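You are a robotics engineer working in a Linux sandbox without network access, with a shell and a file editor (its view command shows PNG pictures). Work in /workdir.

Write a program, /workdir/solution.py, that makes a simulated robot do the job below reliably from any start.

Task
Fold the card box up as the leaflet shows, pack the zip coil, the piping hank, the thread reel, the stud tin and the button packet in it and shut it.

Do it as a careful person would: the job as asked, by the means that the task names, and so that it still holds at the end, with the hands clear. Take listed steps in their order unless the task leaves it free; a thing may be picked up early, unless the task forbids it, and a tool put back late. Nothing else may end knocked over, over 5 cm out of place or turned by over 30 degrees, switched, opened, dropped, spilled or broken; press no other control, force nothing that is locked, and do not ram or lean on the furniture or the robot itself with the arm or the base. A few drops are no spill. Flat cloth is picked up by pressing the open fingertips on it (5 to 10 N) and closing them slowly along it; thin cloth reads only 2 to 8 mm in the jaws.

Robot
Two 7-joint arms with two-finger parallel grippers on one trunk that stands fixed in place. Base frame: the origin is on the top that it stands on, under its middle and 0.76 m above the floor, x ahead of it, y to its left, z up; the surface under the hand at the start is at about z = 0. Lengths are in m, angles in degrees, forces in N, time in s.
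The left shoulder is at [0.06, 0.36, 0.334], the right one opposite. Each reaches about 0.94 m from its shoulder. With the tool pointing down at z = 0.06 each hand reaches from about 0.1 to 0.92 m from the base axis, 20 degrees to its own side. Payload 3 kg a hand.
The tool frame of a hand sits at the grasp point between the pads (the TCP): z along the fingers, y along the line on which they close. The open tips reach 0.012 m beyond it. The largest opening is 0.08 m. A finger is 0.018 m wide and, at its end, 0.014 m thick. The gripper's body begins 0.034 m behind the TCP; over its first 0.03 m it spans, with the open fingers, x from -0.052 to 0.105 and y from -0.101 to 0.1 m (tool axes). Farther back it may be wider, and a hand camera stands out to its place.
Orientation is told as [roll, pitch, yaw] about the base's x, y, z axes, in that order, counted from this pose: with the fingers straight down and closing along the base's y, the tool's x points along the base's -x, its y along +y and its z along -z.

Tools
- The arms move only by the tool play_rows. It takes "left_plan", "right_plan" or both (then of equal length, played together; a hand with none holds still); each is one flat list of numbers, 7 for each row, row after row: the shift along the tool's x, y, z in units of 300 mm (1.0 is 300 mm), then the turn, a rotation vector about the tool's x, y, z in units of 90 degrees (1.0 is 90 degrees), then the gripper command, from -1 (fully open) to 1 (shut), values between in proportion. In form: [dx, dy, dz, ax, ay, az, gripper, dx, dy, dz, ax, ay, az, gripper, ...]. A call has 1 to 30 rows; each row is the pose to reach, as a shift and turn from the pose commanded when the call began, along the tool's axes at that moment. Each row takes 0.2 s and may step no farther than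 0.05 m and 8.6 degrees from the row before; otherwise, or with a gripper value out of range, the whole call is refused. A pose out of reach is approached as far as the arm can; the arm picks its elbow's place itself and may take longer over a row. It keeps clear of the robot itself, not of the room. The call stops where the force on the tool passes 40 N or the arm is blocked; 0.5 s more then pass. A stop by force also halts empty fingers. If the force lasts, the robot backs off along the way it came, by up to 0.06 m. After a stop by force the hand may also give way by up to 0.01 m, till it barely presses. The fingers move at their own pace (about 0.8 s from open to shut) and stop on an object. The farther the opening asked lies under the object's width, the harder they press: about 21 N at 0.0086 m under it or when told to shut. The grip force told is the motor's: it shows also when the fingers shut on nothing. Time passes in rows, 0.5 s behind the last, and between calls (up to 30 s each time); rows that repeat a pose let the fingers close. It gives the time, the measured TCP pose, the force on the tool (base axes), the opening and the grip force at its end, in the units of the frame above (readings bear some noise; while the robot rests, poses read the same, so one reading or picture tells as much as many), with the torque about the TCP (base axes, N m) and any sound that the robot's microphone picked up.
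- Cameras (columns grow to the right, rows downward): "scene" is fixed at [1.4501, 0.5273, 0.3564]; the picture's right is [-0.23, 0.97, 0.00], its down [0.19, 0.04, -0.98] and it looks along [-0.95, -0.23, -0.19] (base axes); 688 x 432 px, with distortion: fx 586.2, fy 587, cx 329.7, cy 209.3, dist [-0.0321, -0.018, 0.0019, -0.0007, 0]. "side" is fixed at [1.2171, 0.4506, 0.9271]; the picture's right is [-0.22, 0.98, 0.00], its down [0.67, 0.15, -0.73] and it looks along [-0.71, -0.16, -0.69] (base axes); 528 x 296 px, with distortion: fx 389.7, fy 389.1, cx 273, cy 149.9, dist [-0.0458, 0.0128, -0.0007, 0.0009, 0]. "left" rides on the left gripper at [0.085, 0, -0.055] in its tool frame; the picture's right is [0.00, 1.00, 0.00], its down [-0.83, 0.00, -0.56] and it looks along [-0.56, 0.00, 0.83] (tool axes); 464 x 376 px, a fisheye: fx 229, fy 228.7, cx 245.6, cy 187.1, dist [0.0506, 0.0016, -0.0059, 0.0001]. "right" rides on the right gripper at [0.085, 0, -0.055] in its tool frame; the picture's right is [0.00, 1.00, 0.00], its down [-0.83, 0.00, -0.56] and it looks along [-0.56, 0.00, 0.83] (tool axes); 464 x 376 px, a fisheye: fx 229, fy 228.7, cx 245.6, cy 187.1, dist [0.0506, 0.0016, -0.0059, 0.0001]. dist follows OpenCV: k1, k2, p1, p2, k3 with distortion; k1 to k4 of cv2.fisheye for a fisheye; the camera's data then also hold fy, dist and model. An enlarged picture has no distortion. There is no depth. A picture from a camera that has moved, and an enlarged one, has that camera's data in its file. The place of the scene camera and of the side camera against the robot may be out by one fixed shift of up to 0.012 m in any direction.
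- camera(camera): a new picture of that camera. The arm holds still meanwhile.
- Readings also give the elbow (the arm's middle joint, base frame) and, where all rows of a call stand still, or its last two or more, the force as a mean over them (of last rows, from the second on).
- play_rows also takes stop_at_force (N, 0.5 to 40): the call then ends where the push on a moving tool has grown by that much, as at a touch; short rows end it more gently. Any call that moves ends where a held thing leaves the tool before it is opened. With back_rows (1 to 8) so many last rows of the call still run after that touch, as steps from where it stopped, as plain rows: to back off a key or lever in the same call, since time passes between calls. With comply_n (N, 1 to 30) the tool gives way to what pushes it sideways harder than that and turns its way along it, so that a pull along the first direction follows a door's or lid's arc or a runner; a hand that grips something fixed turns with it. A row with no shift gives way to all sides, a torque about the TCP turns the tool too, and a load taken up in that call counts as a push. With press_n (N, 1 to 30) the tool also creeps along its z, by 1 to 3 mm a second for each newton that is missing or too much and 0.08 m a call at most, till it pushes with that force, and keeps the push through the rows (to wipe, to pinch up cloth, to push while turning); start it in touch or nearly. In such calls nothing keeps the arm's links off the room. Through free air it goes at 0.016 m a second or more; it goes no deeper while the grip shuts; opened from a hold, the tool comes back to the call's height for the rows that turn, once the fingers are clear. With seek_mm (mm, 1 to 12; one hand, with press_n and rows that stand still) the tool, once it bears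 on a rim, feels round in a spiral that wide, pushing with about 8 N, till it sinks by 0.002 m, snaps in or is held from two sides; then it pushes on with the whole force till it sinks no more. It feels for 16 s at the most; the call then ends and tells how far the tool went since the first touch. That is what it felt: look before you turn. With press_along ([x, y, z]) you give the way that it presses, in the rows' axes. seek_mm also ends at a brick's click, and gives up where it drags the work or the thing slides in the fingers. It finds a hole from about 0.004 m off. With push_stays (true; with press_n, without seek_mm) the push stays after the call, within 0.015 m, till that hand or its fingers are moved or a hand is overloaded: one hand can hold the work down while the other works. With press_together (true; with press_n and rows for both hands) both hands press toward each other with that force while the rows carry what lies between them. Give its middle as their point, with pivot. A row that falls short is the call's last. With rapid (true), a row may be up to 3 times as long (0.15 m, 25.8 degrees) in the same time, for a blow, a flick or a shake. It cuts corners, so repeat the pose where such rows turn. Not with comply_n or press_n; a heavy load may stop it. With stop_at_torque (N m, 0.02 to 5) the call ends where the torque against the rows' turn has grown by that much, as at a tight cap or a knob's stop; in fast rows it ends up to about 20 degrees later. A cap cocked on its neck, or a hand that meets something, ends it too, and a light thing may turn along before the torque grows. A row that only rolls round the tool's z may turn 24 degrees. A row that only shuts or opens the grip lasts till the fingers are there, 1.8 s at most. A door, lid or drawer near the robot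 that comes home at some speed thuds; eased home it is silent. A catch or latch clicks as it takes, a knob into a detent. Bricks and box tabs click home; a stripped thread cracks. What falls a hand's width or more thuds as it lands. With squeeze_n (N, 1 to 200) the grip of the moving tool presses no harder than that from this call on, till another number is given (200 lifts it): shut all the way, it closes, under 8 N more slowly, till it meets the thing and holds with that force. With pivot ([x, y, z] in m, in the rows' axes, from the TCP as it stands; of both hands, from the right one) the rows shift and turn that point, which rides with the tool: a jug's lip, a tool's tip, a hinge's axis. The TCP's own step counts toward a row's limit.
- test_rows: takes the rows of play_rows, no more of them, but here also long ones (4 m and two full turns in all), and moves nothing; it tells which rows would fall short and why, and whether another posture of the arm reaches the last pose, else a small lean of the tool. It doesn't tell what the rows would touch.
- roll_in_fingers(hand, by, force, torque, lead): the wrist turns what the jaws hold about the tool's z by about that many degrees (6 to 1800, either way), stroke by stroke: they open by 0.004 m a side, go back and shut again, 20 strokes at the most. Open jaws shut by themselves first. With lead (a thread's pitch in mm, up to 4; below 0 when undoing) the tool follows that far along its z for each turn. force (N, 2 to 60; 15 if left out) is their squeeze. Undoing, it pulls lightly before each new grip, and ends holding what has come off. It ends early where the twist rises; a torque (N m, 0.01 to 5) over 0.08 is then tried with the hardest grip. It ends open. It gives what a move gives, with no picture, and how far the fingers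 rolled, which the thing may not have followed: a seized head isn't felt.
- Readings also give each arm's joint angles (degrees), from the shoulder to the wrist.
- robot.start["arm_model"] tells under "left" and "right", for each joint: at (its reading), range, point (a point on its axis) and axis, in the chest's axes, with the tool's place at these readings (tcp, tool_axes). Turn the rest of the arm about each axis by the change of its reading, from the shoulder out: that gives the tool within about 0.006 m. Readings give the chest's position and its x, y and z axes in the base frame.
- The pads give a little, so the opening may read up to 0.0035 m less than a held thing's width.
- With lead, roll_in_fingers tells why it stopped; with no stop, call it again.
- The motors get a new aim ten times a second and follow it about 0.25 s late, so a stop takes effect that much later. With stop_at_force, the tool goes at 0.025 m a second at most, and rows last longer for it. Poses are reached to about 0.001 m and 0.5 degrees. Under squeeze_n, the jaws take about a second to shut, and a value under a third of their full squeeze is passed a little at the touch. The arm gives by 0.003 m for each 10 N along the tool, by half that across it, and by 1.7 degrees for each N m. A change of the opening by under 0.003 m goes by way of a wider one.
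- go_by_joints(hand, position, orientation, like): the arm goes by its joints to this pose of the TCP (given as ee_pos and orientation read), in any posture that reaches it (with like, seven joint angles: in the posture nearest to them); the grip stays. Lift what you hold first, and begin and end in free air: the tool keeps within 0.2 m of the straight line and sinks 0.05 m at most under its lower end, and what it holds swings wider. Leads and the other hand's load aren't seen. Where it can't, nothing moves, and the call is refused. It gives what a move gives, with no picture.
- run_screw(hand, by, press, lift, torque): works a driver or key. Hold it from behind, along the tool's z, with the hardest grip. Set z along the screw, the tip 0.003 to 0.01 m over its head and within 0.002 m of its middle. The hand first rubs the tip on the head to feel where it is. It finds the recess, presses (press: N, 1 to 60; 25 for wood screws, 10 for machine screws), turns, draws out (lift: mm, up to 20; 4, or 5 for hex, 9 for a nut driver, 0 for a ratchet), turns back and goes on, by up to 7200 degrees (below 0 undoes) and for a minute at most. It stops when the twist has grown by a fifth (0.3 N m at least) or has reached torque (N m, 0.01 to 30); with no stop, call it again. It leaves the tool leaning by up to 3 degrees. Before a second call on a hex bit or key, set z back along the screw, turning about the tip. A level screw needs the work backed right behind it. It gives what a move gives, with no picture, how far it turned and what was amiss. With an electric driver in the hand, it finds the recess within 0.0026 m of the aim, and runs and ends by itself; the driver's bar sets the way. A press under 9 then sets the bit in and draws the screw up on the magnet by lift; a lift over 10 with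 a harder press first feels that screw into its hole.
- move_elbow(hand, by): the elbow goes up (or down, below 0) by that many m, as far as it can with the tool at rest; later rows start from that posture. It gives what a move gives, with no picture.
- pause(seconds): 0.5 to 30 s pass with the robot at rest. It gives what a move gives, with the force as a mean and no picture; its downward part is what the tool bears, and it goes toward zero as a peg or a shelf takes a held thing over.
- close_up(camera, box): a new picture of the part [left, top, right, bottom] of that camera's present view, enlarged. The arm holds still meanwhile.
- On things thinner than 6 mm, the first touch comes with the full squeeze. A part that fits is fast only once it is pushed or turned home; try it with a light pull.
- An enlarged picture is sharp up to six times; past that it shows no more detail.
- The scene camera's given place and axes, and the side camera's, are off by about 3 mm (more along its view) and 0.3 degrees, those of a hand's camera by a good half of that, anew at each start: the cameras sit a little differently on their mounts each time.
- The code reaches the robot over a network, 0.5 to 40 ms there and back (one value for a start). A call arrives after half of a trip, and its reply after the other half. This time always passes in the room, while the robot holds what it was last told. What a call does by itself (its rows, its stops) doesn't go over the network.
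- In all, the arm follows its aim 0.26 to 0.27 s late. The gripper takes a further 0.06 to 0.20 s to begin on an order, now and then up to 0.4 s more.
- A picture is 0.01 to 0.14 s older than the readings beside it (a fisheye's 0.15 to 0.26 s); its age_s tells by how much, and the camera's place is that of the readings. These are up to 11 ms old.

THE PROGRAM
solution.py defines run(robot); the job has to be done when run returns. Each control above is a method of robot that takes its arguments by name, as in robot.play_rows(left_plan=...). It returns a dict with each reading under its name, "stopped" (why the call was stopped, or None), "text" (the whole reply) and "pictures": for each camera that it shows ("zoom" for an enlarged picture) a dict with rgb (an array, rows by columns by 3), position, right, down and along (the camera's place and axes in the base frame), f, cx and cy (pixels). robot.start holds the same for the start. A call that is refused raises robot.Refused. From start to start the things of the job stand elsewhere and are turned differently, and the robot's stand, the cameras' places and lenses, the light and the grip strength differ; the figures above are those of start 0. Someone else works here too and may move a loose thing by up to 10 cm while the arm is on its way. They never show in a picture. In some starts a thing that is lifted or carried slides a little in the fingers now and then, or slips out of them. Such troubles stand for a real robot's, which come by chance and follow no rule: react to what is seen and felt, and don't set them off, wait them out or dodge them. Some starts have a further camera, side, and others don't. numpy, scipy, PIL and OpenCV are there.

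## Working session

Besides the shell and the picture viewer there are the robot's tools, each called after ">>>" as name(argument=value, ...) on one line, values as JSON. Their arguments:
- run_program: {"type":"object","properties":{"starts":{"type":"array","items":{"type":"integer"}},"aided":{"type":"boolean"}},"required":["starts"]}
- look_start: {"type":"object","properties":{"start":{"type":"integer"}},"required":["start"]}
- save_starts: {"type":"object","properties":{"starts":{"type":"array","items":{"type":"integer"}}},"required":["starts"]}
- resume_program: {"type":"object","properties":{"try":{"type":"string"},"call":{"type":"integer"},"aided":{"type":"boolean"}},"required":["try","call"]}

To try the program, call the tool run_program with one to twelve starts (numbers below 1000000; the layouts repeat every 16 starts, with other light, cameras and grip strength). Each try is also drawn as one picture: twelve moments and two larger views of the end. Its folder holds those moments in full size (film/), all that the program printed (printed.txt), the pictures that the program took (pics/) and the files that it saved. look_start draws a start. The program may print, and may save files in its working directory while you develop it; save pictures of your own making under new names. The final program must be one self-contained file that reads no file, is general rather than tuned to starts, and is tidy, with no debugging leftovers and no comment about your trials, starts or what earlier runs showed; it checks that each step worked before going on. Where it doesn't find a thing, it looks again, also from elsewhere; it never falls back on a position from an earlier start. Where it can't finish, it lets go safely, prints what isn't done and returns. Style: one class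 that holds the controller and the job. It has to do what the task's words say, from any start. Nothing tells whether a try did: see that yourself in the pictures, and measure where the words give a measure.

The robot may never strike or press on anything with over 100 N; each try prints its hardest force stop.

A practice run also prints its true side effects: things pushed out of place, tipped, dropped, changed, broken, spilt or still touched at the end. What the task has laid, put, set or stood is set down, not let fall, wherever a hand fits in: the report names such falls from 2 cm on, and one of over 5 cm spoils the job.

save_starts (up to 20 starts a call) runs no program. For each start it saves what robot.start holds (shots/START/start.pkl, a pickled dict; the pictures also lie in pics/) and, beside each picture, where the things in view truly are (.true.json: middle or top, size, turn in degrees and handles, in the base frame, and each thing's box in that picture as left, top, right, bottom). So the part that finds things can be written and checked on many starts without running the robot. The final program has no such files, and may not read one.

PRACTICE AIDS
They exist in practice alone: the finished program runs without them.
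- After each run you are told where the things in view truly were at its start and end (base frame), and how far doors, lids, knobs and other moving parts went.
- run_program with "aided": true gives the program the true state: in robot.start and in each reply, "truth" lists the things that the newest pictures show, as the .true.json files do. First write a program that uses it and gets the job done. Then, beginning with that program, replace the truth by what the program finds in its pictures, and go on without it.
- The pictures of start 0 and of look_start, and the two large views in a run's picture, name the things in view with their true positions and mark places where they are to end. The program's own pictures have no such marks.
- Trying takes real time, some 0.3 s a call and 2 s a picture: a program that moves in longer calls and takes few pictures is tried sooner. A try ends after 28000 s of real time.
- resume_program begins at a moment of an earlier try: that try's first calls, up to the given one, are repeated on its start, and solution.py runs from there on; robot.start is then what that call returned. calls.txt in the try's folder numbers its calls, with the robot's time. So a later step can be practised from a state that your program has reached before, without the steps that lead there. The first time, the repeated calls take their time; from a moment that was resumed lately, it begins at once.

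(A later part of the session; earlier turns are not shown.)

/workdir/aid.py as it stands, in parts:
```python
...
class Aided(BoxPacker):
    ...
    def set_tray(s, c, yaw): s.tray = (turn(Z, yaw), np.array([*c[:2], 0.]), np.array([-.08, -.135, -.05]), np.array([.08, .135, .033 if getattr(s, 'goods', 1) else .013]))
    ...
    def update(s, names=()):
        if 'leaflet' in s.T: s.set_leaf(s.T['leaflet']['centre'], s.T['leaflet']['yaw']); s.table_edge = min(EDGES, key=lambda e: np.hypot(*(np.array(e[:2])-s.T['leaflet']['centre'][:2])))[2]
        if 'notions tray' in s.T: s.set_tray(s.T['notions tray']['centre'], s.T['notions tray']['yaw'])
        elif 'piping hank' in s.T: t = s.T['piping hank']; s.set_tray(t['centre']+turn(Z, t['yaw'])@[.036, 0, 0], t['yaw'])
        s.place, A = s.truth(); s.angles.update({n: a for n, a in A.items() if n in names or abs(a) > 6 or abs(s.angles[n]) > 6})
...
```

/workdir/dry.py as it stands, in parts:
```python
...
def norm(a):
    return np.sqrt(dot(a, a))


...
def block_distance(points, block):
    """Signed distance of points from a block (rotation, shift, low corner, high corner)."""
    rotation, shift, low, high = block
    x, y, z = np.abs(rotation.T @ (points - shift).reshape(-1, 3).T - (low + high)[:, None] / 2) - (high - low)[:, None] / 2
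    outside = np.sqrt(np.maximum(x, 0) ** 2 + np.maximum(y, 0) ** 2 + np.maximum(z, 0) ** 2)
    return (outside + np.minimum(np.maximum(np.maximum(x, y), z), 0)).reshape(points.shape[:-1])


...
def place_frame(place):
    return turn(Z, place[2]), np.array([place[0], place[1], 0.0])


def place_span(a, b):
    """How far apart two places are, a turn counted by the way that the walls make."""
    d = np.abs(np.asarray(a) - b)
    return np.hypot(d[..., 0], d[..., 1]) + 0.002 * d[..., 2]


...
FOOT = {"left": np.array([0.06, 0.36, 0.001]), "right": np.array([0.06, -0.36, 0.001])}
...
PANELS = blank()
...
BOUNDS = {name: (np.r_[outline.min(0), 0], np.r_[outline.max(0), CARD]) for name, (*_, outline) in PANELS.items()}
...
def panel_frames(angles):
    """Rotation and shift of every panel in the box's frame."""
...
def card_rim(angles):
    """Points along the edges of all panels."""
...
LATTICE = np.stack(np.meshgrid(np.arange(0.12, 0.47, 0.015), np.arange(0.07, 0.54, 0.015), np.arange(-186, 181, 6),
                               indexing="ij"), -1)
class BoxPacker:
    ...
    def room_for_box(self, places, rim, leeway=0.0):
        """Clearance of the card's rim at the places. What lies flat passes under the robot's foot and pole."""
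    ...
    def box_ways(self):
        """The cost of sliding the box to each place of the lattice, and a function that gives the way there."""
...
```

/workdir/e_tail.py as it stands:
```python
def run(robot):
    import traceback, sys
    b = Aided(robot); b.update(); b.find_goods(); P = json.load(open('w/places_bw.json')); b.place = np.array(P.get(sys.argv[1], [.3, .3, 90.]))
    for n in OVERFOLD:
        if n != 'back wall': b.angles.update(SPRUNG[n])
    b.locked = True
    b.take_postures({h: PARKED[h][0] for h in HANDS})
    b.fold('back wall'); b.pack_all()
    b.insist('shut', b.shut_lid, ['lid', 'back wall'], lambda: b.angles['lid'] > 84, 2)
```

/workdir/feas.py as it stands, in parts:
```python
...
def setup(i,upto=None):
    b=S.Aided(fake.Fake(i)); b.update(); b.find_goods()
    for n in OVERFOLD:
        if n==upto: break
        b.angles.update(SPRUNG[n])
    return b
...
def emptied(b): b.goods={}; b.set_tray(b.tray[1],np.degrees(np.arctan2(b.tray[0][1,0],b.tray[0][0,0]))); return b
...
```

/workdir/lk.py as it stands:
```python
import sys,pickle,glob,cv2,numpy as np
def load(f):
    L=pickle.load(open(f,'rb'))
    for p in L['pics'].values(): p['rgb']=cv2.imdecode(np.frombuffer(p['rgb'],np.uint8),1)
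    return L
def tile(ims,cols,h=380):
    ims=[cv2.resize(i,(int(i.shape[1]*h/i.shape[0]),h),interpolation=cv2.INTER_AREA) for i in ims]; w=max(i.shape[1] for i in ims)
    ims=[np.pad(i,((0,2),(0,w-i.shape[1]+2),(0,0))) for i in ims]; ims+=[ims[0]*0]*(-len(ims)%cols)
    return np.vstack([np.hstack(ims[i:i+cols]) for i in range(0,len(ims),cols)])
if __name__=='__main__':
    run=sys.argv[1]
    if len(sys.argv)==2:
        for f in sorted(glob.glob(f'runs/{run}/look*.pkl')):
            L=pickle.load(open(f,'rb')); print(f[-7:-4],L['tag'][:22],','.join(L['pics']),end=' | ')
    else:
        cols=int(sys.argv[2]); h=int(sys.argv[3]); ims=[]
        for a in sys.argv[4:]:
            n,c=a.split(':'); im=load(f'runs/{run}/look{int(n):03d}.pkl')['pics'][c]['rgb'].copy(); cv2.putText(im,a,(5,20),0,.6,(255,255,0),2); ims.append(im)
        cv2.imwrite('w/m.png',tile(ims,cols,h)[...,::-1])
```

```bash
cd /workdir && python lk.py 072_start24 3 330 80:zoom 81:zoom 81:left 82:zoom 82:left 82:right 83:left 83:zoom 84:left && cp w/m.png w/m1.png && python lk.py 072_start26 3 330 23:zoom 23:left 23:right 24:zoom 24:left 24:right && python - <<'E'
import lk,numpy as np
for r,ns in (('072_start24',(80,81,82,83)),('072_start26',(23,24,25,26))):
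  for n in ns:
    L=lk.load(f'runs/{r}/look{n:03d}.pkl'); T=L['truth']
    print(r,n,L['tag'],[(k,np.round(T[k]['centre'],3).tolist(),T[k]['yaw']) for k in ('card box','notions tray') if k in T],{k[9:]:T[k]['now'] for k in T if 'now' in T[k]}, L['readings']['left_ee_pos'],L['readings']['right_ee_pos'])
E
```

```text
072_start24 80 packed [('card box', [0.375, 0.144, 0.002], 96.0)] {'wall top': 82.5, 'inner wall': 96.7, 'front wall': 89.5, 'left side': 89.7, 'right side': 90.7, 'left back ear': 94.1, 'right back ear': 94.1, 'left front ear': 89.6, 'right front ear': 89.6} [0.375, 0.1437, 0.1995] [0.4179, -0.1532, 0.5308]
072_start24 81 confirm [('card box', [0.375, 0.144, 0.002], 96.0)] {'right side': 90.7, 'right back ear': 94.1, 'right front ear': 89.6, 'back wall': 20.9, 'wall top': 82.5, 'right lid wing': 93.1, 'inner wall': 96.7, 'front wall': 89.5, 'left back ear': 94.1} [0.3245, 0.2407, 0.1143] [0.418, -0.1535, 0.5308]
072_start24 82 locate [('card box', [0.344, 0.3, 0.002], -6.0), ('notions tray', [0.58, 0.344, 0.006], -173.0)] {'right back ear': 94.1, 'right side': 90.7, 'back wall': 17.7, 'right front ear': 89.6, 'right lid wing': 92.9, 'wall top': 82.5, 'inner wall': 96.7, 'front wall': 89.5} [0.448, 0.3386, 0.1148] [0.4181, -0.1534, 0.5308]
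072_start24 83 confirm [('card box', [0.344, 0.3, 0.002], -6.0)] {'wall top': 82.5, 'front wall': 89.5, 'inner wall': 96.7, 'right front ear': 89.6, 'left front ear': 89.6, 'lid flap': 57.7, 'right side': 90.7, 'left side': 89.7, 'lid': -1.9} [0.3862, 0.7047, 0.1749] [0.3283, 0.148, 0.1151]
072_start26 23 confirm [('card box', [0.271, 0.357, 0.002], -168.0)] {'left side': 85.4, 'left back ear': 94.2, 'left front ear': 76.7, 'back wall': 0.0, 'front wall': -0.1, 'wall top': -0.0, 'right front ear': 76.6, 'right side': 91.0, 'inner wall': -0.0} [0.5299, 0.3599, 0.5356] [0.3687, 0.3772, 0.1145]
072_start26 24 locate [('card box', [0.227, 0.308, 0.002], 62.0)] {'left side': 91.9, 'left back ear': 104.6, 'left front ear': 76.7, 'back wall': -0.1, 'front wall': 0.1, 'wall top': 0.0, 'right front ear': 76.6, 'right side': 85.8, 'right back ear': 49.1} [0.5298, 0.3599, 0.5355] [0.1799, 0.2218, 0.1149]
072_start26 25 confirm [('card box', [0.227, 0.308, 0.002], 62.0)] {'left side': 91.8, 'left front ear': 76.7, 'left back ear': 104.6, 'front wall': 0.1, 'wall top': 0.0, 'inner wall': -0.0, 'right front ear': 76.6, 'back wall': -0.1, 'right side': 85.8} [0.5299, 0.3598, 0.5356] [0.2158, 0.2009, 0.1154]
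072_start26 26 locate [('card box', [0.239, 0.331, 0.002], 65.0)] {'left side': 91.8, 'left front ear': 76.7, 'left back ear': 110.2, 'front wall': 0.0, 'wall top': 0.0, 'inner wall': -0.0, 'right front ear': 76.5, 'back wall': -0.1, 'right side': 85.8} [0.5297, 0.36, 0.5355] [0.2349, 0.2226, 0.1154]
```

View /workdir/w/m1.png

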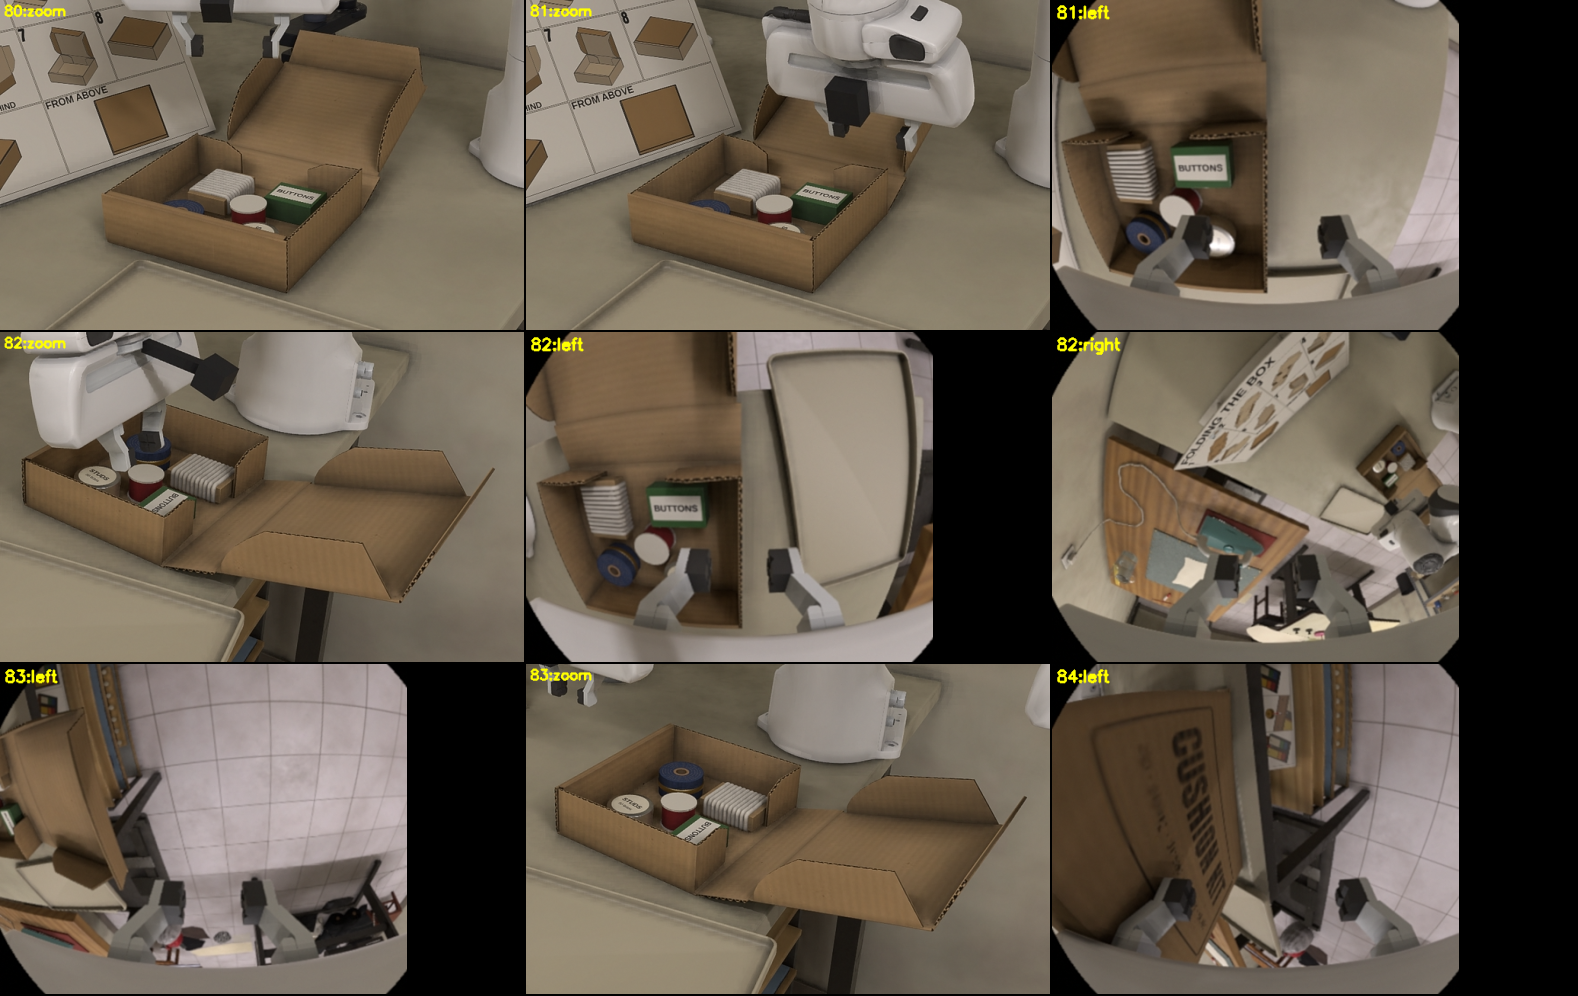

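View /workdir/w/m.png

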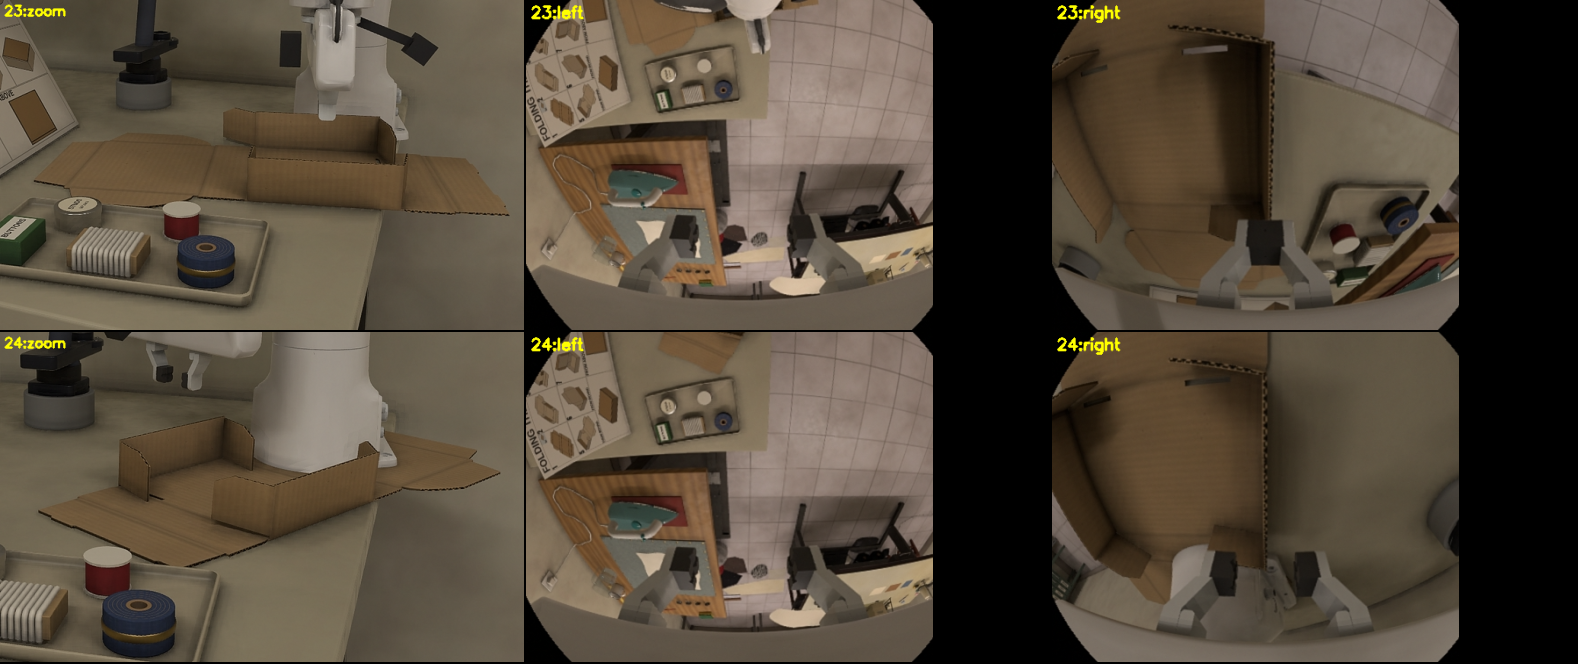

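```bash
cd /workdir && export OMP_NUM_THREADS=1 OPENBLAS_NUM_THREADS=1 && cat src/[1-8]*.py aid.py e_tail.py > dry.py && cat > t.py <<'E'
from feas import *
import json,lk
b=setup(8); emptied(b); print('tray',b.tray[1],np.degrees(np.arctan2(b.tray[0][1,0],b.tray[0][0,0])))
for n in range(1,82):
    try: L=lk.load(f'runs/072_start24/look{n:03d}.pkl')
    except Exception: continue
    if 'notions tray' in L['truth']: t=L['truth']['notions tray']; print(n,t['centre'],t['yaw'],end='; ')
b.set_tray(t['centre'],t['yaw']); print()
log=json.load(open('runs/072_start24/log.json'))
for i,l in enumerate(log):
    if 'time' in l and 901<l['time']<945: print(i,l['time'],l.get('call'),l['left_ee_pos'],l['left_orientation'],l['left_force'],l['left_grip_width'])
b.angles.update({'back wall':21,'tuck':58}); b.place=np.array([.375,.144,6.])
costs,way_to=b.box_ways(); node=place_span(LATTICE.reshape(-1,3),np.array([.345,.31,-96])).argmin(); way=way_to(node)
def dense(A):
    P=[];N=[]
    for n,(r,s) in panel_frames(A).items():
        lo,hi=BOUNDS[n]; g=np.stack(np.meshgrid(np.arange(lo[0],hi[0],.004),np.arange(lo[1],hi[1],.004),[0.]),-1).reshape(-1,3); P.append(s+g@r.T); N+=[n]*len(g)
    return np.vstack(P),N
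P,N=dense(b.angles)
for p in way:
    f,o=place_frame(p); d=block_distance(o+P@f.T,b.tray); print(p,'%.3f'%b.room_for_box(p,card_rim(b.angles)),'%.3f'%d.min(),N[d.argmin()],P[d.argmin()])
E
python t.py 8
```

```text
tray [0.557 0.252 0.   ] -174.0
1 [0.557, 0.252, 0.006] -174.0; 2 [0.557, 0.252, 0.006] -174.0; 6 [0.557, 0.252, 0.006] -174.0; 15 [0.557, 0.252, 0.006] -174.0; 22 [0.557, 0.252, 0.006] -174.0; 31 [0.557, 0.252, 0.006] -174.0; 32 [0.557, 0.252, 0.006] -174.0; 33 [0.557, 0.252, 0.006] -174.0; 38 [0.557, 0.252, 0.006] -174.0; 42 [0.557, 0.252, 0.006] -174.0; 43 [0.557, 0.252, 0.006] -174.0; 44 [0.557, 0.252, 0.006] -174.0; 49 [0.557, 0.252, 0.006] -174.0; 50 [0.557, 0.252, 0.006] -174.0; 51 [0.557, 0.252, 0.006] -174.0; 52 [0.557, 0.252, 0.006] -174.0; 53 [0.557, 0.252, 0.006] -174.0; 55 [0.557, 0.252, 0.006] -174.0; 57 [0.557, 0.252, 0.006] -174.0; 58 [0.557, 0.252, 0.006] -174.0; 63 [0.557, 0.252, 0.006] -174.0; 65 [0.557, 0.252, 0.006] -174.0; 68 [0.557, 0.252, 0.006] -174.0; 71 [0.557, 0.252, 0.006] -174.0; 74 [0.557, 0.252, 0.006] -174.0; 77 [0.557, 0.252, 0.006] -174.0; 
582 901.4 play_rows [0.4202, 0.1044, 0.115] [0.1, -0.1, -173.8] [0.0, 0.8, 0.5] 0.058
586 903.0 go_by_joints [0.375, 0.1437, 0.1995] [0.1, 0.0, -150.0] [0.6, -0.3, -1.2] 0.058
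589 910.3 go_by_joints [0.3245, 0.2407, 0.1143] [-0.1, 15.2, 5.9] [1.0, -0.1, 0.0] 0.058
593 911.3 play_rows [0.3245, 0.2407, 0.1148] [-0.1, 15.2, 5.8] [-0.1, 0.3, 0.2] 0.0442
594 912.6 play_rows [0.3241, 0.2411, 0.0438] [-0.1, 15.3, 5.8] [-0.2, -0.3, -0.6] 0.0442
595 916.2 play_rows [0.3237, 0.2412, 0.0435] [0.3, 14.8, 5.9] [-0.2, -0.1, -0.4] 0.0027
596 922.7 play_rows [0.4438, 0.3055, 0.0476] [0.0, 13.3, -81.4] [1.4, -9.9, 10.6] 0.0203
597 924.5 play_rows [0.4498, 0.3386, 0.043] [0.1, 15.0, -95.9] [-0.5, -0.1, 0.1] 0.0035
598 926.0 play_rows [0.4499, 0.3387, 0.043] [0.2, 14.9, -95.8] [-0.6, 0.5, -0.7] 0.0302
599 927.2 play_rows [0.448, 0.3386, 0.1148] [0.2, 14.9, -95.8] [0.5, 0.1, 0.0] 0.0302
603 929.4 go_by_joints [0.4022, 0.6, 0.3944] [-0.1, 0.0, -21.0] [-1.2, 0.5, -0.2] 0.0302
604 931.0 go_by_joints [0.3861, 0.7049, 0.1747] [-0.2, 0.0, -6.1] [0.0, -0.3, -1.0] 0.0302
605 933.3 go_by_joints [0.3862, 0.7047, 0.1749] [-0.2, 0.0, -6.2] [0.2, -0.4, -0.4] 0.0302
609 934.8 play_rows [0.3863, 0.7046, 0.1748] [-0.2, 0.0, -6.2] [0.1, 0.4, -0.1] 0.0302
610 935.9 play_rows [0.3863, 0.7046, 0.1748] [-0.2, 0.0, -6.2] [-0.3, 0.1, 0.0] 0.0797
611 937.2 play_rows [0.3862, 0.7046, 0.1748] [-0.2, 0.0, -6.2] [-0.2, -0.7, 0.1] 0.0797
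612 938.6 play_rows [0.3862, 0.7046, 0.1748] [-0.2, 0.0, -6.2] [-0.6, -0.4, 0.1] 0.0797
613 940.5 play_rows [0.3855, 0.7049, 0.0177] [-0.3, 0.0, -6.1] [1.1, 1.2, 0.4] 0.0797
[0.375 0.144 6.   ] 0.026 0.024 front wall [0.088 0.069 0.002]
[0.369 0.132 0.   ] 0.023 0.021 front wall [0.088 0.101 0.002]
[ 0.363  0.12  -6.   ] 0.021 0.020 front wall [0.088 0.101 0.002]
[  0.357   0.109 -12.   ] 0.020 0.019 front wall [0.088 0.101 0.002]
[  0.351   0.097 -18.   ] 0.016 0.020 front wall [0.088 0.101 0.002]
[  0.345   0.085 -24.   ] 0.014 0.022 front wall [0.088 0.101 0.002]
[  0.345   0.085 -33.   ] 0.013 0.016 front wall [0.088 0.101 0.002]
[  0.345   0.085 -42.   ] 0.011 0.016 front wall [0.088 0.101 0.002]
[  0.353   0.085 -48.   ] 0.011 0.017 right side [0.077 0.103 0.002]
[  0.36    0.085 -54.   ] 0.012 0.018 right side [0.057 0.103 0.002]
[  0.36   0.1  -60.  ] 0.013 0.016 right side [0.057 0.103 0.002]
[  0.36    0.115 -66.   ] 0.018 0.015 right side [0.061 0.103 0.002]
[  0.358   0.136 -68.571] 0.016 0.012 right side [0.073 0.103 0.002]
[  0.356   0.158 -71.143] 0.010 0.012 right side [0.081 0.103 0.002]
[  0.354   0.179 -73.714] 0.013 0.014 right side [0.081 0.103 0.002]
[  0.351   0.201 -76.286] 0.016 0.017 right side [0.081 0.103 0.002]
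[  0.349   0.222 -78.857] 0.019 0.020 right side [0.081 0.103 0.002]
[  0.347   0.244 -81.429] 0.023 0.023 right side [0.081 0.103 0.002]
[  0.345   0.265 -84.   ] 0.026 0.026 right side [-0.08   0.103  0.002]
[  0.345   0.28  -88.   ] 0.019 0.019 right side [-0.084  0.103  0.002]
[  0.345   0.295 -92.   ] 0.012 0.013 right side [-0.084  0.103  0.002]
[  0.345   0.31  -96.   ] 0.010 0.008 right side [-0.08   0.103  0.002]
```

```bash
cd /workdir && export OMP_NUM_THREADS=1 OPENBLAS_NUM_THREADS=1 && cat > t.py <<'E'
from feas import *
import json,lk
b=setup(10)
log=json.load(open('runs/072_start26/log.json'))
for i,l in enumerate(log):
    if 'time' in l and 265<l['time']<315: print(i,l['time'],l.get('call'),l['right_ee_pos'],l['right_orientation'],l['right_force'],l['right_torque'],l['right_grip_width'])
b.angles.update({'left side':85,'right side':91,'left front ear':77,'right front ear':77,'left back ear':94,'right back ear':-36}); b.place=np.array([.271,.357,102.])
costs,way_to=b.box_ways(); node=place_span(LATTICE.reshape(-1,3),np.array([.345,.31,-84])).argmin(); way=way_to(node)
def dense(A):
    P=[];N=[]
    for n,(r,s) in panel_frames(A).items():
        lo,hi=BOUNDS[n]; g=np.stack(np.meshgrid(np.arange(lo[0],hi[0],.004),np.arange(lo[1],hi[1],.004),[0.]),-1).reshape(-1,3); P.append(s+g@r.T); N+=[n]*len(g)
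    P=np.vstack(P); return P[P[:,2]>.008],np.array(N)[P[:,2]>.008]
P,N=dense(b.angles)
for p in way:
    f,o=place_frame(p); W=o+P@f.T-FOOT['left']; d=norm(W[:,:2]); print(p,'%.3f'%b.room_for_box(p,card_rim(b.angles)),'%.3f'%d.min(),N[d.argmin()],W[d.argmin()])
E
python t.py 10; sed -n 1,200p runs/072_start26/out.txt | grep -n -B12 -A3 "crimp" | head -40 | cut -c1-150
```

```text
Still running in the background as job /tmp/bash_jobs.1000/12ffe9c1ab17 (pid 12398).
```

```bash
cat /tmp/bash_jobs.1000/12ffe9c1ab17/stdout; cat /tmp/bash_jobs.1000/12ffe9c1ab17/stderr; ps aux --sort=-%cpu | head -5; kill -- -$(cat /tmp/bash_jobs.1000/12ffe9c1ab17/pid)
```

```text
USER       PID %CPU %MEM    VSZ   RSS TTY      STAT START   TIME COMMAND
agent    12423  100  0.1   7112  4172 ?        R    05:36   0:00 ps aux --sort=-%cpu
root     11219  0.6  0.0      0     0 ?        I    04:34   0:22 [kdamond.0]
```

```bash
cd /workdir && export OMP_NUM_THREADS=1 OPENBLAS_NUM_THREADS=1 && sed -i 's/way=way_to(node)/print(costs[node],b.tray[1],b.table_edge); b.angles["right back ear"]=-35.6; way=way_to(node) if np.isfinite(costs[node]) else []/' t.py && timeout 100 python -u t.py 10; grep -n -B8 -A8 "RBE:-36" runs/072_start26/out.txt | cut -c1-150 | head -40
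```

```text
165 265.2 play_rows [0.247, 0.1286, 0.0823] [0.1, 0.1, 101.8] [0.0, -1.4, -0.1] [-0.01, -0.02, 0.03] 0.0
169 276.1 go_by_joints [0.2471, 0.1286, 0.0823] [0.1, 0.1, 101.8] [0.4, -0.1, 0.3] [-0.01, 0.02, 0.02] 0.0
170 281.1 go_by_joints [0.3687, 0.3772, 0.1145] [2.5, 0.0, -78.0] [-0.1, 0.4, 0.3] [-0.01, -0.01, 0.04] 0.0
174 282.4 play_rows [0.3687, 0.3774, 0.1147] [2.5, 0.0, -78.1] [0.0, 0.4, 0.9] [0.01, -0.02, -0.01] 0.0442
175 283.7 play_rows [0.3682, 0.3773, 0.0437] [2.5, 0.0, -78.0] [-0.1, 0.5, 0.3] [0.03, -0.01, -0.02] 0.0442
176 286.8 play_rows [0.3681, 0.3771, 0.0436] [2.3, 0.0, -78.1] [0.2, 0.7, 0.3] [-0.02, 0.06, -0.02] 0.0025
177 293.4 play_rows [0.2111, 0.2397, 0.0433] [2.3, 0.1, 172.0] [-1.1, -3.2, 2.1] [0.08, 0.04, 0.12] 0.0025
178 294.9 play_rows [0.1792, 0.2202, 0.0435] [2.3, -0.2, 152.3] [0.7, -0.1, 0.4] [0.07, -0.07, 0.1] 0.0025
179 296.4 play_rows [0.1791, 0.2202, 0.0434] [2.3, -0.2, 151.8] [-0.2, 0.3, -0.5] [0.02, 0.01, 0.02] 0.0299
180 297.5 play_rows [0.1799, 0.2218, 0.1149] [2.3, -0.2, 151.8] [0.5, 0.4, 0.5] [0.02, 0.01, 0.02] 0.0299
184 299.4 go_by_joints [0.2158, 0.2009, 0.1154] [2.4, -0.2, 152.2] [-0.6, 0.7, -0.1] [0.01, 0.04, 0.0] 0.0299
188 300.4 play_rows [0.2157, 0.201, 0.1154] [2.4, -0.2, 152.2] [0.0, 0.2, 1.1] [0.0, -0.01, -0.01] 0.0437
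189 301.8 play_rows [0.2157, 0.202, 0.0433] [2.5, -0.2, 152.1] [-0.3, -0.2, 0.6] [-0.02, -0.01, -0.01] 0.0437
190 304.7 play_rows [0.2157, 0.202, 0.0433] [2.2, -0.2, 152.1] [0.1, -0.3, -0.1] [0.02, -0.07, 0.01] 0.0027
191 307.5 play_rows [0.2349, 0.225, 0.0429] [2.8, 0.9, 107.5] [2.8, -4.2, 0.5] [0.11, 0.05, 0.46] 0.0231
192 309.7 play_rows [0.2347, 0.2241, 0.0429] [2.7, 0.8, 108.0] [0.1, 0.3, -0.2] [0.0, -0.01, 0.01] 0.0301
193 310.8 play_rows [0.2349, 0.2226, 0.1154] [2.7, 0.7, 106.5] [-1.7, -0.7, -1.1] [-0.02, -0.01, -0.05] 0.0301
inf [0.552 0.215 0.   ] 0.435
7-  right works, clear 0.017 [-8.  0. 90.] hold [-0.     0.066  0.018] [ 0. 35. 45.]
8-   crack 11.8
9-   t=38 cpu=2 LS:10 [  0.254   0.182 -36.   ]
10-   t=64 cpu=2 LS:92 LFE:-39 LBE:-37 [  0.254   0.182 -36.   ]
11-fold the right side
12-  left works, clear 0.014 [-15.   0. -90.] hold [ 0.    -0.062  0.018] [  0. -20.  90.]
13-   crack 10.3
14-   t=89 cpu=4 LS:92 LFE:-39 LBE:-37 RS:11 [  0.254   0.182 -36.   ]
15:   t=114 cpu=4 LS:92 LFE:-39 LBE:-37 RS:91 RFE:-33 RBE:-36 [  0.254   0.182 -36.   ]
16-fold the left front ear
17-  slide [  0.254   0.182 -36.   ] -> [ 0.375  0.415 48.   ] room 0.003 cpu=7
18-   at [ 0.375  0.415 48.   ]
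19-  left works, clear 0.013 [ -4.  -3. 141.] hold [-0.22  -0.07   0.015] [ 0.  0. 60.]
20:   t=166 cpu=8 LS:91 LFE:77 LBE:-37 RS:91 RFE:-32 RBE:-36 [ 0.377  0.417 48.   ]
21-fold the right front ear
22-REF   left works, clear 0.018 [-4. 17. 31.] hold [-0.17  -0.07   0.015] [  0.   0. 120.]
23:   t=201 cpu=9 LS:91 LFE:77 LBE:-37 RS:91 RFE:77 RBE:-36 [ 0.376  0.418 48.   ]
24-fold the left back ear
25-  slide [ 0.376  0.418 48.   ] -> [  0.27    0.355 102.   ] room 0.012 cpu=13
26-   at [  0.27    0.356 102.   ]
27-  left works, clear 0.008 [  -4.  -11. -142.] hold [-0.22   0.07   0.015] [0. 0. 0.]
28-   crimp 0.0086
29-!! right hand out of reach, approached as far as the arm can: row 6 (row 6: the arm would meet the other arm; short by 0.033 m and 0.0 degrees)
30-!! right hand out of reach, approached as far as the arm can: row 2 (row 2: the arm would meet the other arm; short by 0.032 m and 0.0 degrees)
31-!! right hand out of reach, approached as far as the arm can: row 1 (row 1: the arm would meet the other arm; short by 0.004 m and 0.0 degrees)
32-!! right hand out of reach, approached as far as the arm can: row 1 (row 1: the arm would meet the other arm; short by 0.004 m and 0.0 degrees)
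33:   t=265 cpu=14 LS:85 LFE:77 LBE:94 RS:91 RFE:77 RBE:-36 [  0.271   0.357 102.   ]
34-fold the right back ear
35-  slide [  0.271   0.357 102.   ] -> [  0.345   0.31  -84.   ] room 0.008 cpu=21
36-   at [  0.227   0.308 -28.   ]
37-STOP stopped in row 10 (right hand): the force on the tool passed its limit at 5
38-   at [  0.239   0.331 -25.   ]
39-  slide [  0.239   0.331 -25.   ] -> [  0.33   0.31 -78.  ] room -0.003 cpu=26
40-   at [  0.266   0.344 -26.   ]
41-  slide [  0.266   0.344 -26.   ] -> [  0.33   0.31 -78.  ] room -0.013 cpu=30
```

```bash
cd /workdir && export OMP_NUM_THREADS=1 OPENBLAS_NUM_THREADS=1 && cat > t.py <<'E'
from dry import *
import glob,pickle
np.set_printoptions(suppress=True,precision=3,linewidth=170)
def dense(A):
    P=[];N=[]
    for n,(r,s) in panel_frames(A).items():
        if r[2,2]>.995: continue
        o=PANELS[n][3]; lo,hi=BOUNDS[n]; g=np.stack(np.meshgrid(np.arange(lo[0],hi[0],.004),np.arange(lo[1],hi[1],.004)),-1).reshape(-1,2)
        c=(o*1e4).astype(np.float32); g=g[[cv2.pointPolygonTest(c,tuple(p*1e4),False)>=0 for p in g]]
        P.append(s+np.c_[g,np.full(len(g),.0015)]@r.T); N+=[n]*len(g)
    if not P: return np.zeros((0,3)),np.array([])
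    P=np.vstack(P); return P[P[:,2]>.008],np.array(N)[P[:,2]>.008]
best={}
for f in sorted(glob.glob('runs/07[12]*/look*.pkl')+glob.glob('runs/067*/look*.pkl')):
    L=pickle.load(open(f,'rb'))
    if L['tag']!='confirm' or norm(L['place'][:2]-FOOT['left'][:2])>.36: continue
    P,N=dense(L['angles'])
    if not len(P): continue
    fr,o=place_frame(L['place']); W=o+P@fr.T-FOOT['left']; d=norm(W[:,:2]); th=(np.degrees(np.arctan2(W[:,1],W[:,0]))/15).round().astype(int)*15
    for t in set(th[d<.112]):
        i=np.flatnonzero(th==t); i=i[d[i].argmin()]; best.setdefault(t,[]).append((round(d[i]*1000),round(W[i,2]*1000),N[i][:9],f[5:8]+'_'+f.split('start')[1].split('/')[0]+'_'+f[-7:-4]))
for t in sorted(best): print(t,[tuple(map(str,x)) for x in sorted(best[t])[:5]])
E
timeout 200 python -u t.py
```

```text
-60 [('101', '9', 'left back', '072_25_014'), ('101', '24', 'left back', '071_8_008'), ('101', '38', 'left back', '067_9_015'), ('101', '39', 'left back', '072_25_017'), ('102', '8', 'left back', '067_9_011')]
-45 [('99', '25', 'left back', '067_8_008'), ('100', '8', 'left back', '071_14_020'), ('100', '27', 'left back', '067_8_010'), ('101', '9', 'left back', '071_14_017'), ('101', '47', 'left back', '067_10_023')]
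-30 [('99', '25', 'left back', '067_8_010'), ('101', '9', 'left side', '071_10_035'), ('101', '52', 'left back', '072_26_037'), ('101', '53', 'left side', '072_29_027'), ('102', '8', 'left back', '072_26_031')]
-15 [('100', '8', 'right sid', '072_17_061'), ('100', '52', 'right sid', '072_17_058'), ('102', '7', 'left back', '072_26_037'), ('102', '8', 'right sid', '071_0_044'), ('102', '8', 'right sid', '071_0_052')]
0 [('97', '8', 'right sid', '071_0_052'), ('98', '8', 'right sid', '071_0_044'), ('98', '8', 'right sid', '072_16_055'), ('98', '8', 'right sid', '072_16_057'), ('99', '8', 'right sid', '071_0_048')]
15 [('97', '8', 'right sid', '071_0_044'), ('97', '8', 'right sid', '071_0_052'), ('97', '8', 'right sid', '071_0_054'), ('97', '8', 'right sid', '071_0_058'), ('97', '8', 'right sid', '072_16_057')]
30 [('97', '8', 'right sid', '071_0_054'), ('97', '8', 'right sid', '071_0_058'), ('97', '8', 'right sid', '072_18_045'), ('98', '8', 'right sid', '072_16_057'), ('98', '8', 'right sid', '072_18_048')]
45 [('92', '39', 'right bac', '067_0_025'), ('93', '39', 'right bac', '071_0_027'), ('94', '39', 'right bac', '072_16_027'), ('103', '8', 'right sid', '072_18_048'), ('104', '8', 'right sid', '072_18_045')]
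60 [('100', '9', 'right bac', '067_5_026')]
```

```bash
cd /workdir && for d in runs/072_start*; do echo -n "$d: "; grep -o "LW:[0-9]*\|RW:[0-9]*\| BW:[0-9]*" $d/out.txt | tr '\n' ' ' | tr -s ' ' | cut -c1-150; echo; done; sed -n '/^shut/,/Traceback/p' runs/072_start16/out.txt | cut -c1-160;  sed -n '/^shut/,/Traceback/p' runs/072_start19/out.txt | cut -c1-160; python - <<'E'
import json,re,glob
for d in sorted(glob.glob('runs/072_start*')):
    log=json.load(open(d+'/log.json')); txt=open(d+'/out.txt').read()
    for w in ('left','right'):
        m=re.search(r'fold the %s wing\n(.*?)\nfold'%w,txt,re.S)
        if not m: continue
        ts=[float(x) for x in re.findall(r't=(\d+)',m[1])]; h=re.search(r'(\w+) works',m[1])[1]
        c=[l for l in log if 'time' in l and ts[-1]-12<l['time']<ts[-1]-3 and l.get('call')=='play_rows']; l=min(c,key=lambda l:l[h+'_ee_pos'][2])
        print(d[-2:],w,h,re.findall(w[0].upper()+r'W:(\d+)',m[1])[-1],l[h+'_ee_pos'][2],l[h+'_force'],l[h+'_orientation'])
E
```

```text
runs/072_start16: LW:14 LW:86 LW:86 RW:11 LW:86 RW:89 BW:70 LW:91 BW:22 LW:86 RW:89 BW:22 LW:86 RW:89 BW:22 LW:86 RW:89 BW:22 LW:86 RW:89 BW:22 LW:86 RW:89 BW:22 LW:86 

runs/072_start17: LW:12 LW:89 LW:88 RW:11 LW:88 RW:88 LW:90 BW:66 BW:20 LW:89 RW:88 BW:20 LW:89 RW:88 BW:20 LW:89 RW:88 BW:20 LW:89 RW:88 BW:20 LW:89 RW:88 BW:20 LW:89 

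runs/072_start18: LW:12 LW:94 LW:94 RW:10 LW:94 RW:87 RW:89 BW:70 BW:21 LW:94 RW:87 BW:22 LW:94 RW:87 BW:21 LW:94 RW:87 BW:21 LW:94 RW:87 BW:21 LW:94 RW:87 BW:21 LW:94 

runs/072_start19: LW:12 LW:88 LW:88 RW:11 LW:88 RW:88 BW:67 RW:89 BW:21 LW:88 RW:88 BW:21 LW:88 RW:88 BW:21 LW:88 RW:88 BW:21 LW:88 RW:88 BW:21 LW:88 RW:88 BW:21 LW:88 

runs/072_start20: LW:5 LW:88 LW:88 RW:10 LW:88 RW:92 LW:91 BW:68 BW:20 LW:88 RW:92 BW:20 LW:88 RW:92 BW:20 LW:88 RW:92 BW:21 LW:88 RW:92 BW:21 LW:88 RW:92 BW:21 LW:88 R

runs/072_start21: 
runs/072_start23: LW:14 LW:89 LW:89 RW:11 LW:89 RW:92 RW:89 BW:67 BW:22 LW:89 RW:90 BW:22 LW:89 RW:90 BW:22 LW:89 RW:90 BW:21 LW:89 RW:90 BW:21 LW:89 RW:90 BW:21 LW:89 

runs/072_start24: LW:11 LW:93 LW:93 RW:10 LW:93 RW:93 BW:68 LW:92 BW:22 LW:90 RW:93 BW:21 LW:90 RW:93 BW:21 LW:90 RW:93 BW:21 LW:90 RW:93 BW:21 LW:90 RW:93 BW:21 LW:90 

runs/072_start25: LW:8 LW:93 LW:93 RW:11 LW:93 RW:92 BW:68 LW:91 BW:21 LW:91 RW:92 BW:21 LW:91 RW:92 BW:21 LW:91 RW:92 BW:21 LW:91 RW:92 BW:21 LW:91 RW:92 BW:21 LW:91 R

runs/072_start26: 
runs/072_start27: LW:13 LW:88 LW:88 RW:11 LW:88 RW:88 LW:88 RW:88 RW:92 BW:67 BW:20 LW:88 RW:88 BW:20 LW:88 RW:88 BW:20 LW:88 RW:88 BW:21 LW:88 RW:88 BW:21 LW:88 RW:88 

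runs/072_start29: LW:12 LW:90 LW:90 RW:10 LW:90 RW:88 RW:89 BW:67 BW:20 LW:90 RW:88 BW:20 LW:90 RW:88 BW:20 LW:90 RW:88 BW:21 LW:90 RW:88 BW:21 LW:90 RW:88 BW:21 LW:90 

shut
  slide [ 0.331  0.34  96.   ] -> [  0.3     0.115 180.   ] room 0.010 cpu=96
   at [  0.298   0.115 180.   ]
  left works, clear 0.012 [ 0.  0. 90.] hold [0.152 0.    0.026] [ 0.  0. 90.]
   peak F [-0.4  0.5 -1.2] H [0.9 0.3 0.6] w 0.0794 FW:90 WT:86 IW:93 lid:5 tuck:58 LW:86 LFE:90 RW:89 RFE:90 BW:53 [  0.298   0.115 180.   ]
   peak F [-1.5  0.9  1.3] H [ 0.6 -0.9  0.2] w 0.0794 FW:90 WT:86 IW:93 BW:84 lid:8 LFE:90 LBE:94 RFE:90 RBE:93 [  0.298   0.115 180.   ]
   peak F [-2.2 -0.9  1.3] H [2.2 0.6 0.2] w 0.0793 FW:90 WT:86 IW:93 BW:91 lid:39 LFE:90 LBE:94 RFE:90 RBE:93 [  0.298   0.115 180.   ]
   peak F [-2.9 -0.1 11.2] H [-0.7  0.3  0.7] w 0.0799 FW:90 WT:86 IW:93 BW:91 lid:39 LFE:90 LBE:94 RFE:90 RBE:93 [  0.261   0.115 180.   ]
   peak F [-12.6  -0.2   7.8] H [19.5  2.5 13.9] w 0.0787 FW:90 WT:86 IW:93 BW:91 lid:39 LFE:91 LBE:98 RFE:91 RBE:98 [  0.266   0.116 180.   ]
STOP stopped in row 6 (left hand): the force on the tool passed its limit at 42 
   t=1060 cpu=97 FW:90 WT:85 IW:94 BW:80 lid:26 tuck:58 LS:90 LW:86 LFE:90 LBE:95 RS:91 RW:89 RFE:90 RBE:94 [  0.235   0.115 181.   ]
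   t=1080 cpu=107 FW:90 WT:85 IW:94 BW:80 lid:26 tuck:58 LS:90 LW:86 LFE:90 LBE:95 RS:91 RW:89 RFE:90 RBE:94 [  0.235   0.116 181.   ]
Traceback (most recent call last):
shut
  slide [ 0.346  0.323 66.   ] -> [  0.315   0.115 180.   ] room 0.010 cpu=85
   at [  0.315   0.115 180.   ]
  left works, clear 0.011 [ 0.  0. 90.] hold [0.152 0.    0.026] [ 0.  0. 90.]
   peak F [-0.9 -0.1  0. ] H [ 0.   0.  -0.5] w 0.0799 FW:90 WT:81 IW:98 lid:6 tuck:57 LW:88 LFE:90 RFE:90 BW:53 [  0.316   0.115 180.   ]
   peak F [-1.9  0.6  0.3] H [1.1 0.5 0.3] w 0.0798 FW:90 WT:81 IW:98 BW:84 lid:8 LFE:90 LBE:94 RFE:90 RBE:95 [  0.316   0.115 180.   ]
   peak F [-1.3 -0.4  3.4] H [ 2.1 -0.4 -0.1] w 0.0797 FW:90 WT:81 IW:98 BW:91 lid:40 LFE:90 LBE:94 RFE:90 RBE:95 [  0.315   0.115 180.   ]
   peak F [-0.2  0.2  1.8] H [-0.2  0.2 -0.8] w 0.0795 FW:90 WT:81 IW:98 BW:91 lid:49 LW:88 LBE:94 RW:88 RBE:95 [  0.285   0.114 180.   ]
   peak F [-10.3  -0.2   0.4] H [12.2  0.5  2.1] w 0.0785 FW:90 WT:81 IW:98 BW:91 lid:48 LFE:90 LBE:98 RFE:90 RBE:98 [  0.289   0.114 180.   ]
   peak F [-9.8 -1.7 23.1] H [11.2 -0.6 -2.5] w 0.0797 FW:90 WT:81 IW:98 BW:91 lid:56 LFE:90 LBE:100 RFE:90 RBE:100 [  0.291   0.114 180.   ]
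   tuck [ 9.8  1.7 23.1] [-11.2   0.6  -2.5]
   peak F [-0.7  0.7  9.4] H [0.2 0.5 0.5] w 0.0796 FW:90 WT:81 IW:98 BW:91 lid:85 tuck:45 LW:88 LBE:96 RBE:96 [  0.29    0.115 180.   ]
   rest 0.0028391622410296052 heard: click, click
   peak F [-1.1 -0.1 -0.8] H [-0.4  0.3  0.9] w 0.0795 FW:90 WT:81 IW:98 BW:88 lid:77 tuck:64 LW:88 LBE:95 RBE:96 [  0.29    0.115 180.   ]
   t=977 cpu=86 FW:90 WT:81 IW:98 BW:82 lid:58 tuck:65 LS:90 LW:88 LFE:90 LBE:93 RS:90 RW:88 RFE:90 RBE:92 [  0.29    0.115 180.   ]
   t=1008 cpu=89 FW:90 WT:81 IW:98 BW:50 lid:45 tuck:65 LS:90 LW:88 LFE:90 LBE:93 RS:90 RW:88 RFE:90 RBE:92 [  0.29    0.115 180.   ]
Traceback (most recent call last):
16 left right 86 0.0207 [0.0, 1.0, 4.9] [15.0, -0.1, 84.1]
16 right right 89 0.0224 [1.9, -1.4, 6.9] [-15.1, -15.2, -6.1]
17 left left 89 0.0225 [-4.1, 0.7, 7.4] [14.9, -15.0, 179.0]
17 right right 88 0.0217 [1.3, -2.6, 5.2] [-7.8, -15.1, 0.1]
18 left left 94 0.0197 [-1.3, -1.8, 9.3] [8.0, 0.0, -168.0]
18 right right 87 0.0218 [1.7, 1.3, 5.7] [-7.4, -15.1, 11.5]
19 left left 88 0.0208 [-0.8, 0.4, 6.8] [7.9, -15.0, 174.1]
19 right right 88 0.0218 [1.9, -1.5, 5.9] [-7.8, -15.3, -6.4]
20 left left 88 0.0202 [-1.7, 2.0, 9.2] [0.0, -14.8, 174.1]
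20 right right 92 0.0197 [2.5, -1.3, 7.9] [-7.7, -0.3, -6.2]
23 left left 89 0.0223 [-3.6, -0.8, 7.2] [14.9, -15.1, 162.0]
23 right right 92 0.0203 [2.2, 0.1, 4.9] [-7.6, -0.1, 5.8]
24 left left 93 0.0197 [-1.4, 0.9, 8.6] [-8.0, 0.0, 173.8]
24 right right 93 0.02 [0.8, -0.5, 7.0] [-7.7, -0.3, -5.1]
25 left left 93 0.0191 [-0.9, 1.4, 15.4] [0.0, -0.1, 162.0]
25 right right 92 0.0204 [3.0, -0.7, 5.2] [-7.8, -0.3, 12.0]
27 left left 88 0.0217 [-1.1, -2.7, 5.3] [7.9, -14.9, -138.0]
27 right right 88 0.0238 [1.6, 1.1, 5.7] [-14.9, -15.1, 41.9]
29 left left 90 0.0204 [-5.7, 1.1, 7.4] [8.0, -15.0, 154.9]
29 right right 88 0.0218 [2.1, 1.0, 5.8] [-7.6, -15.2, 5.8]
```

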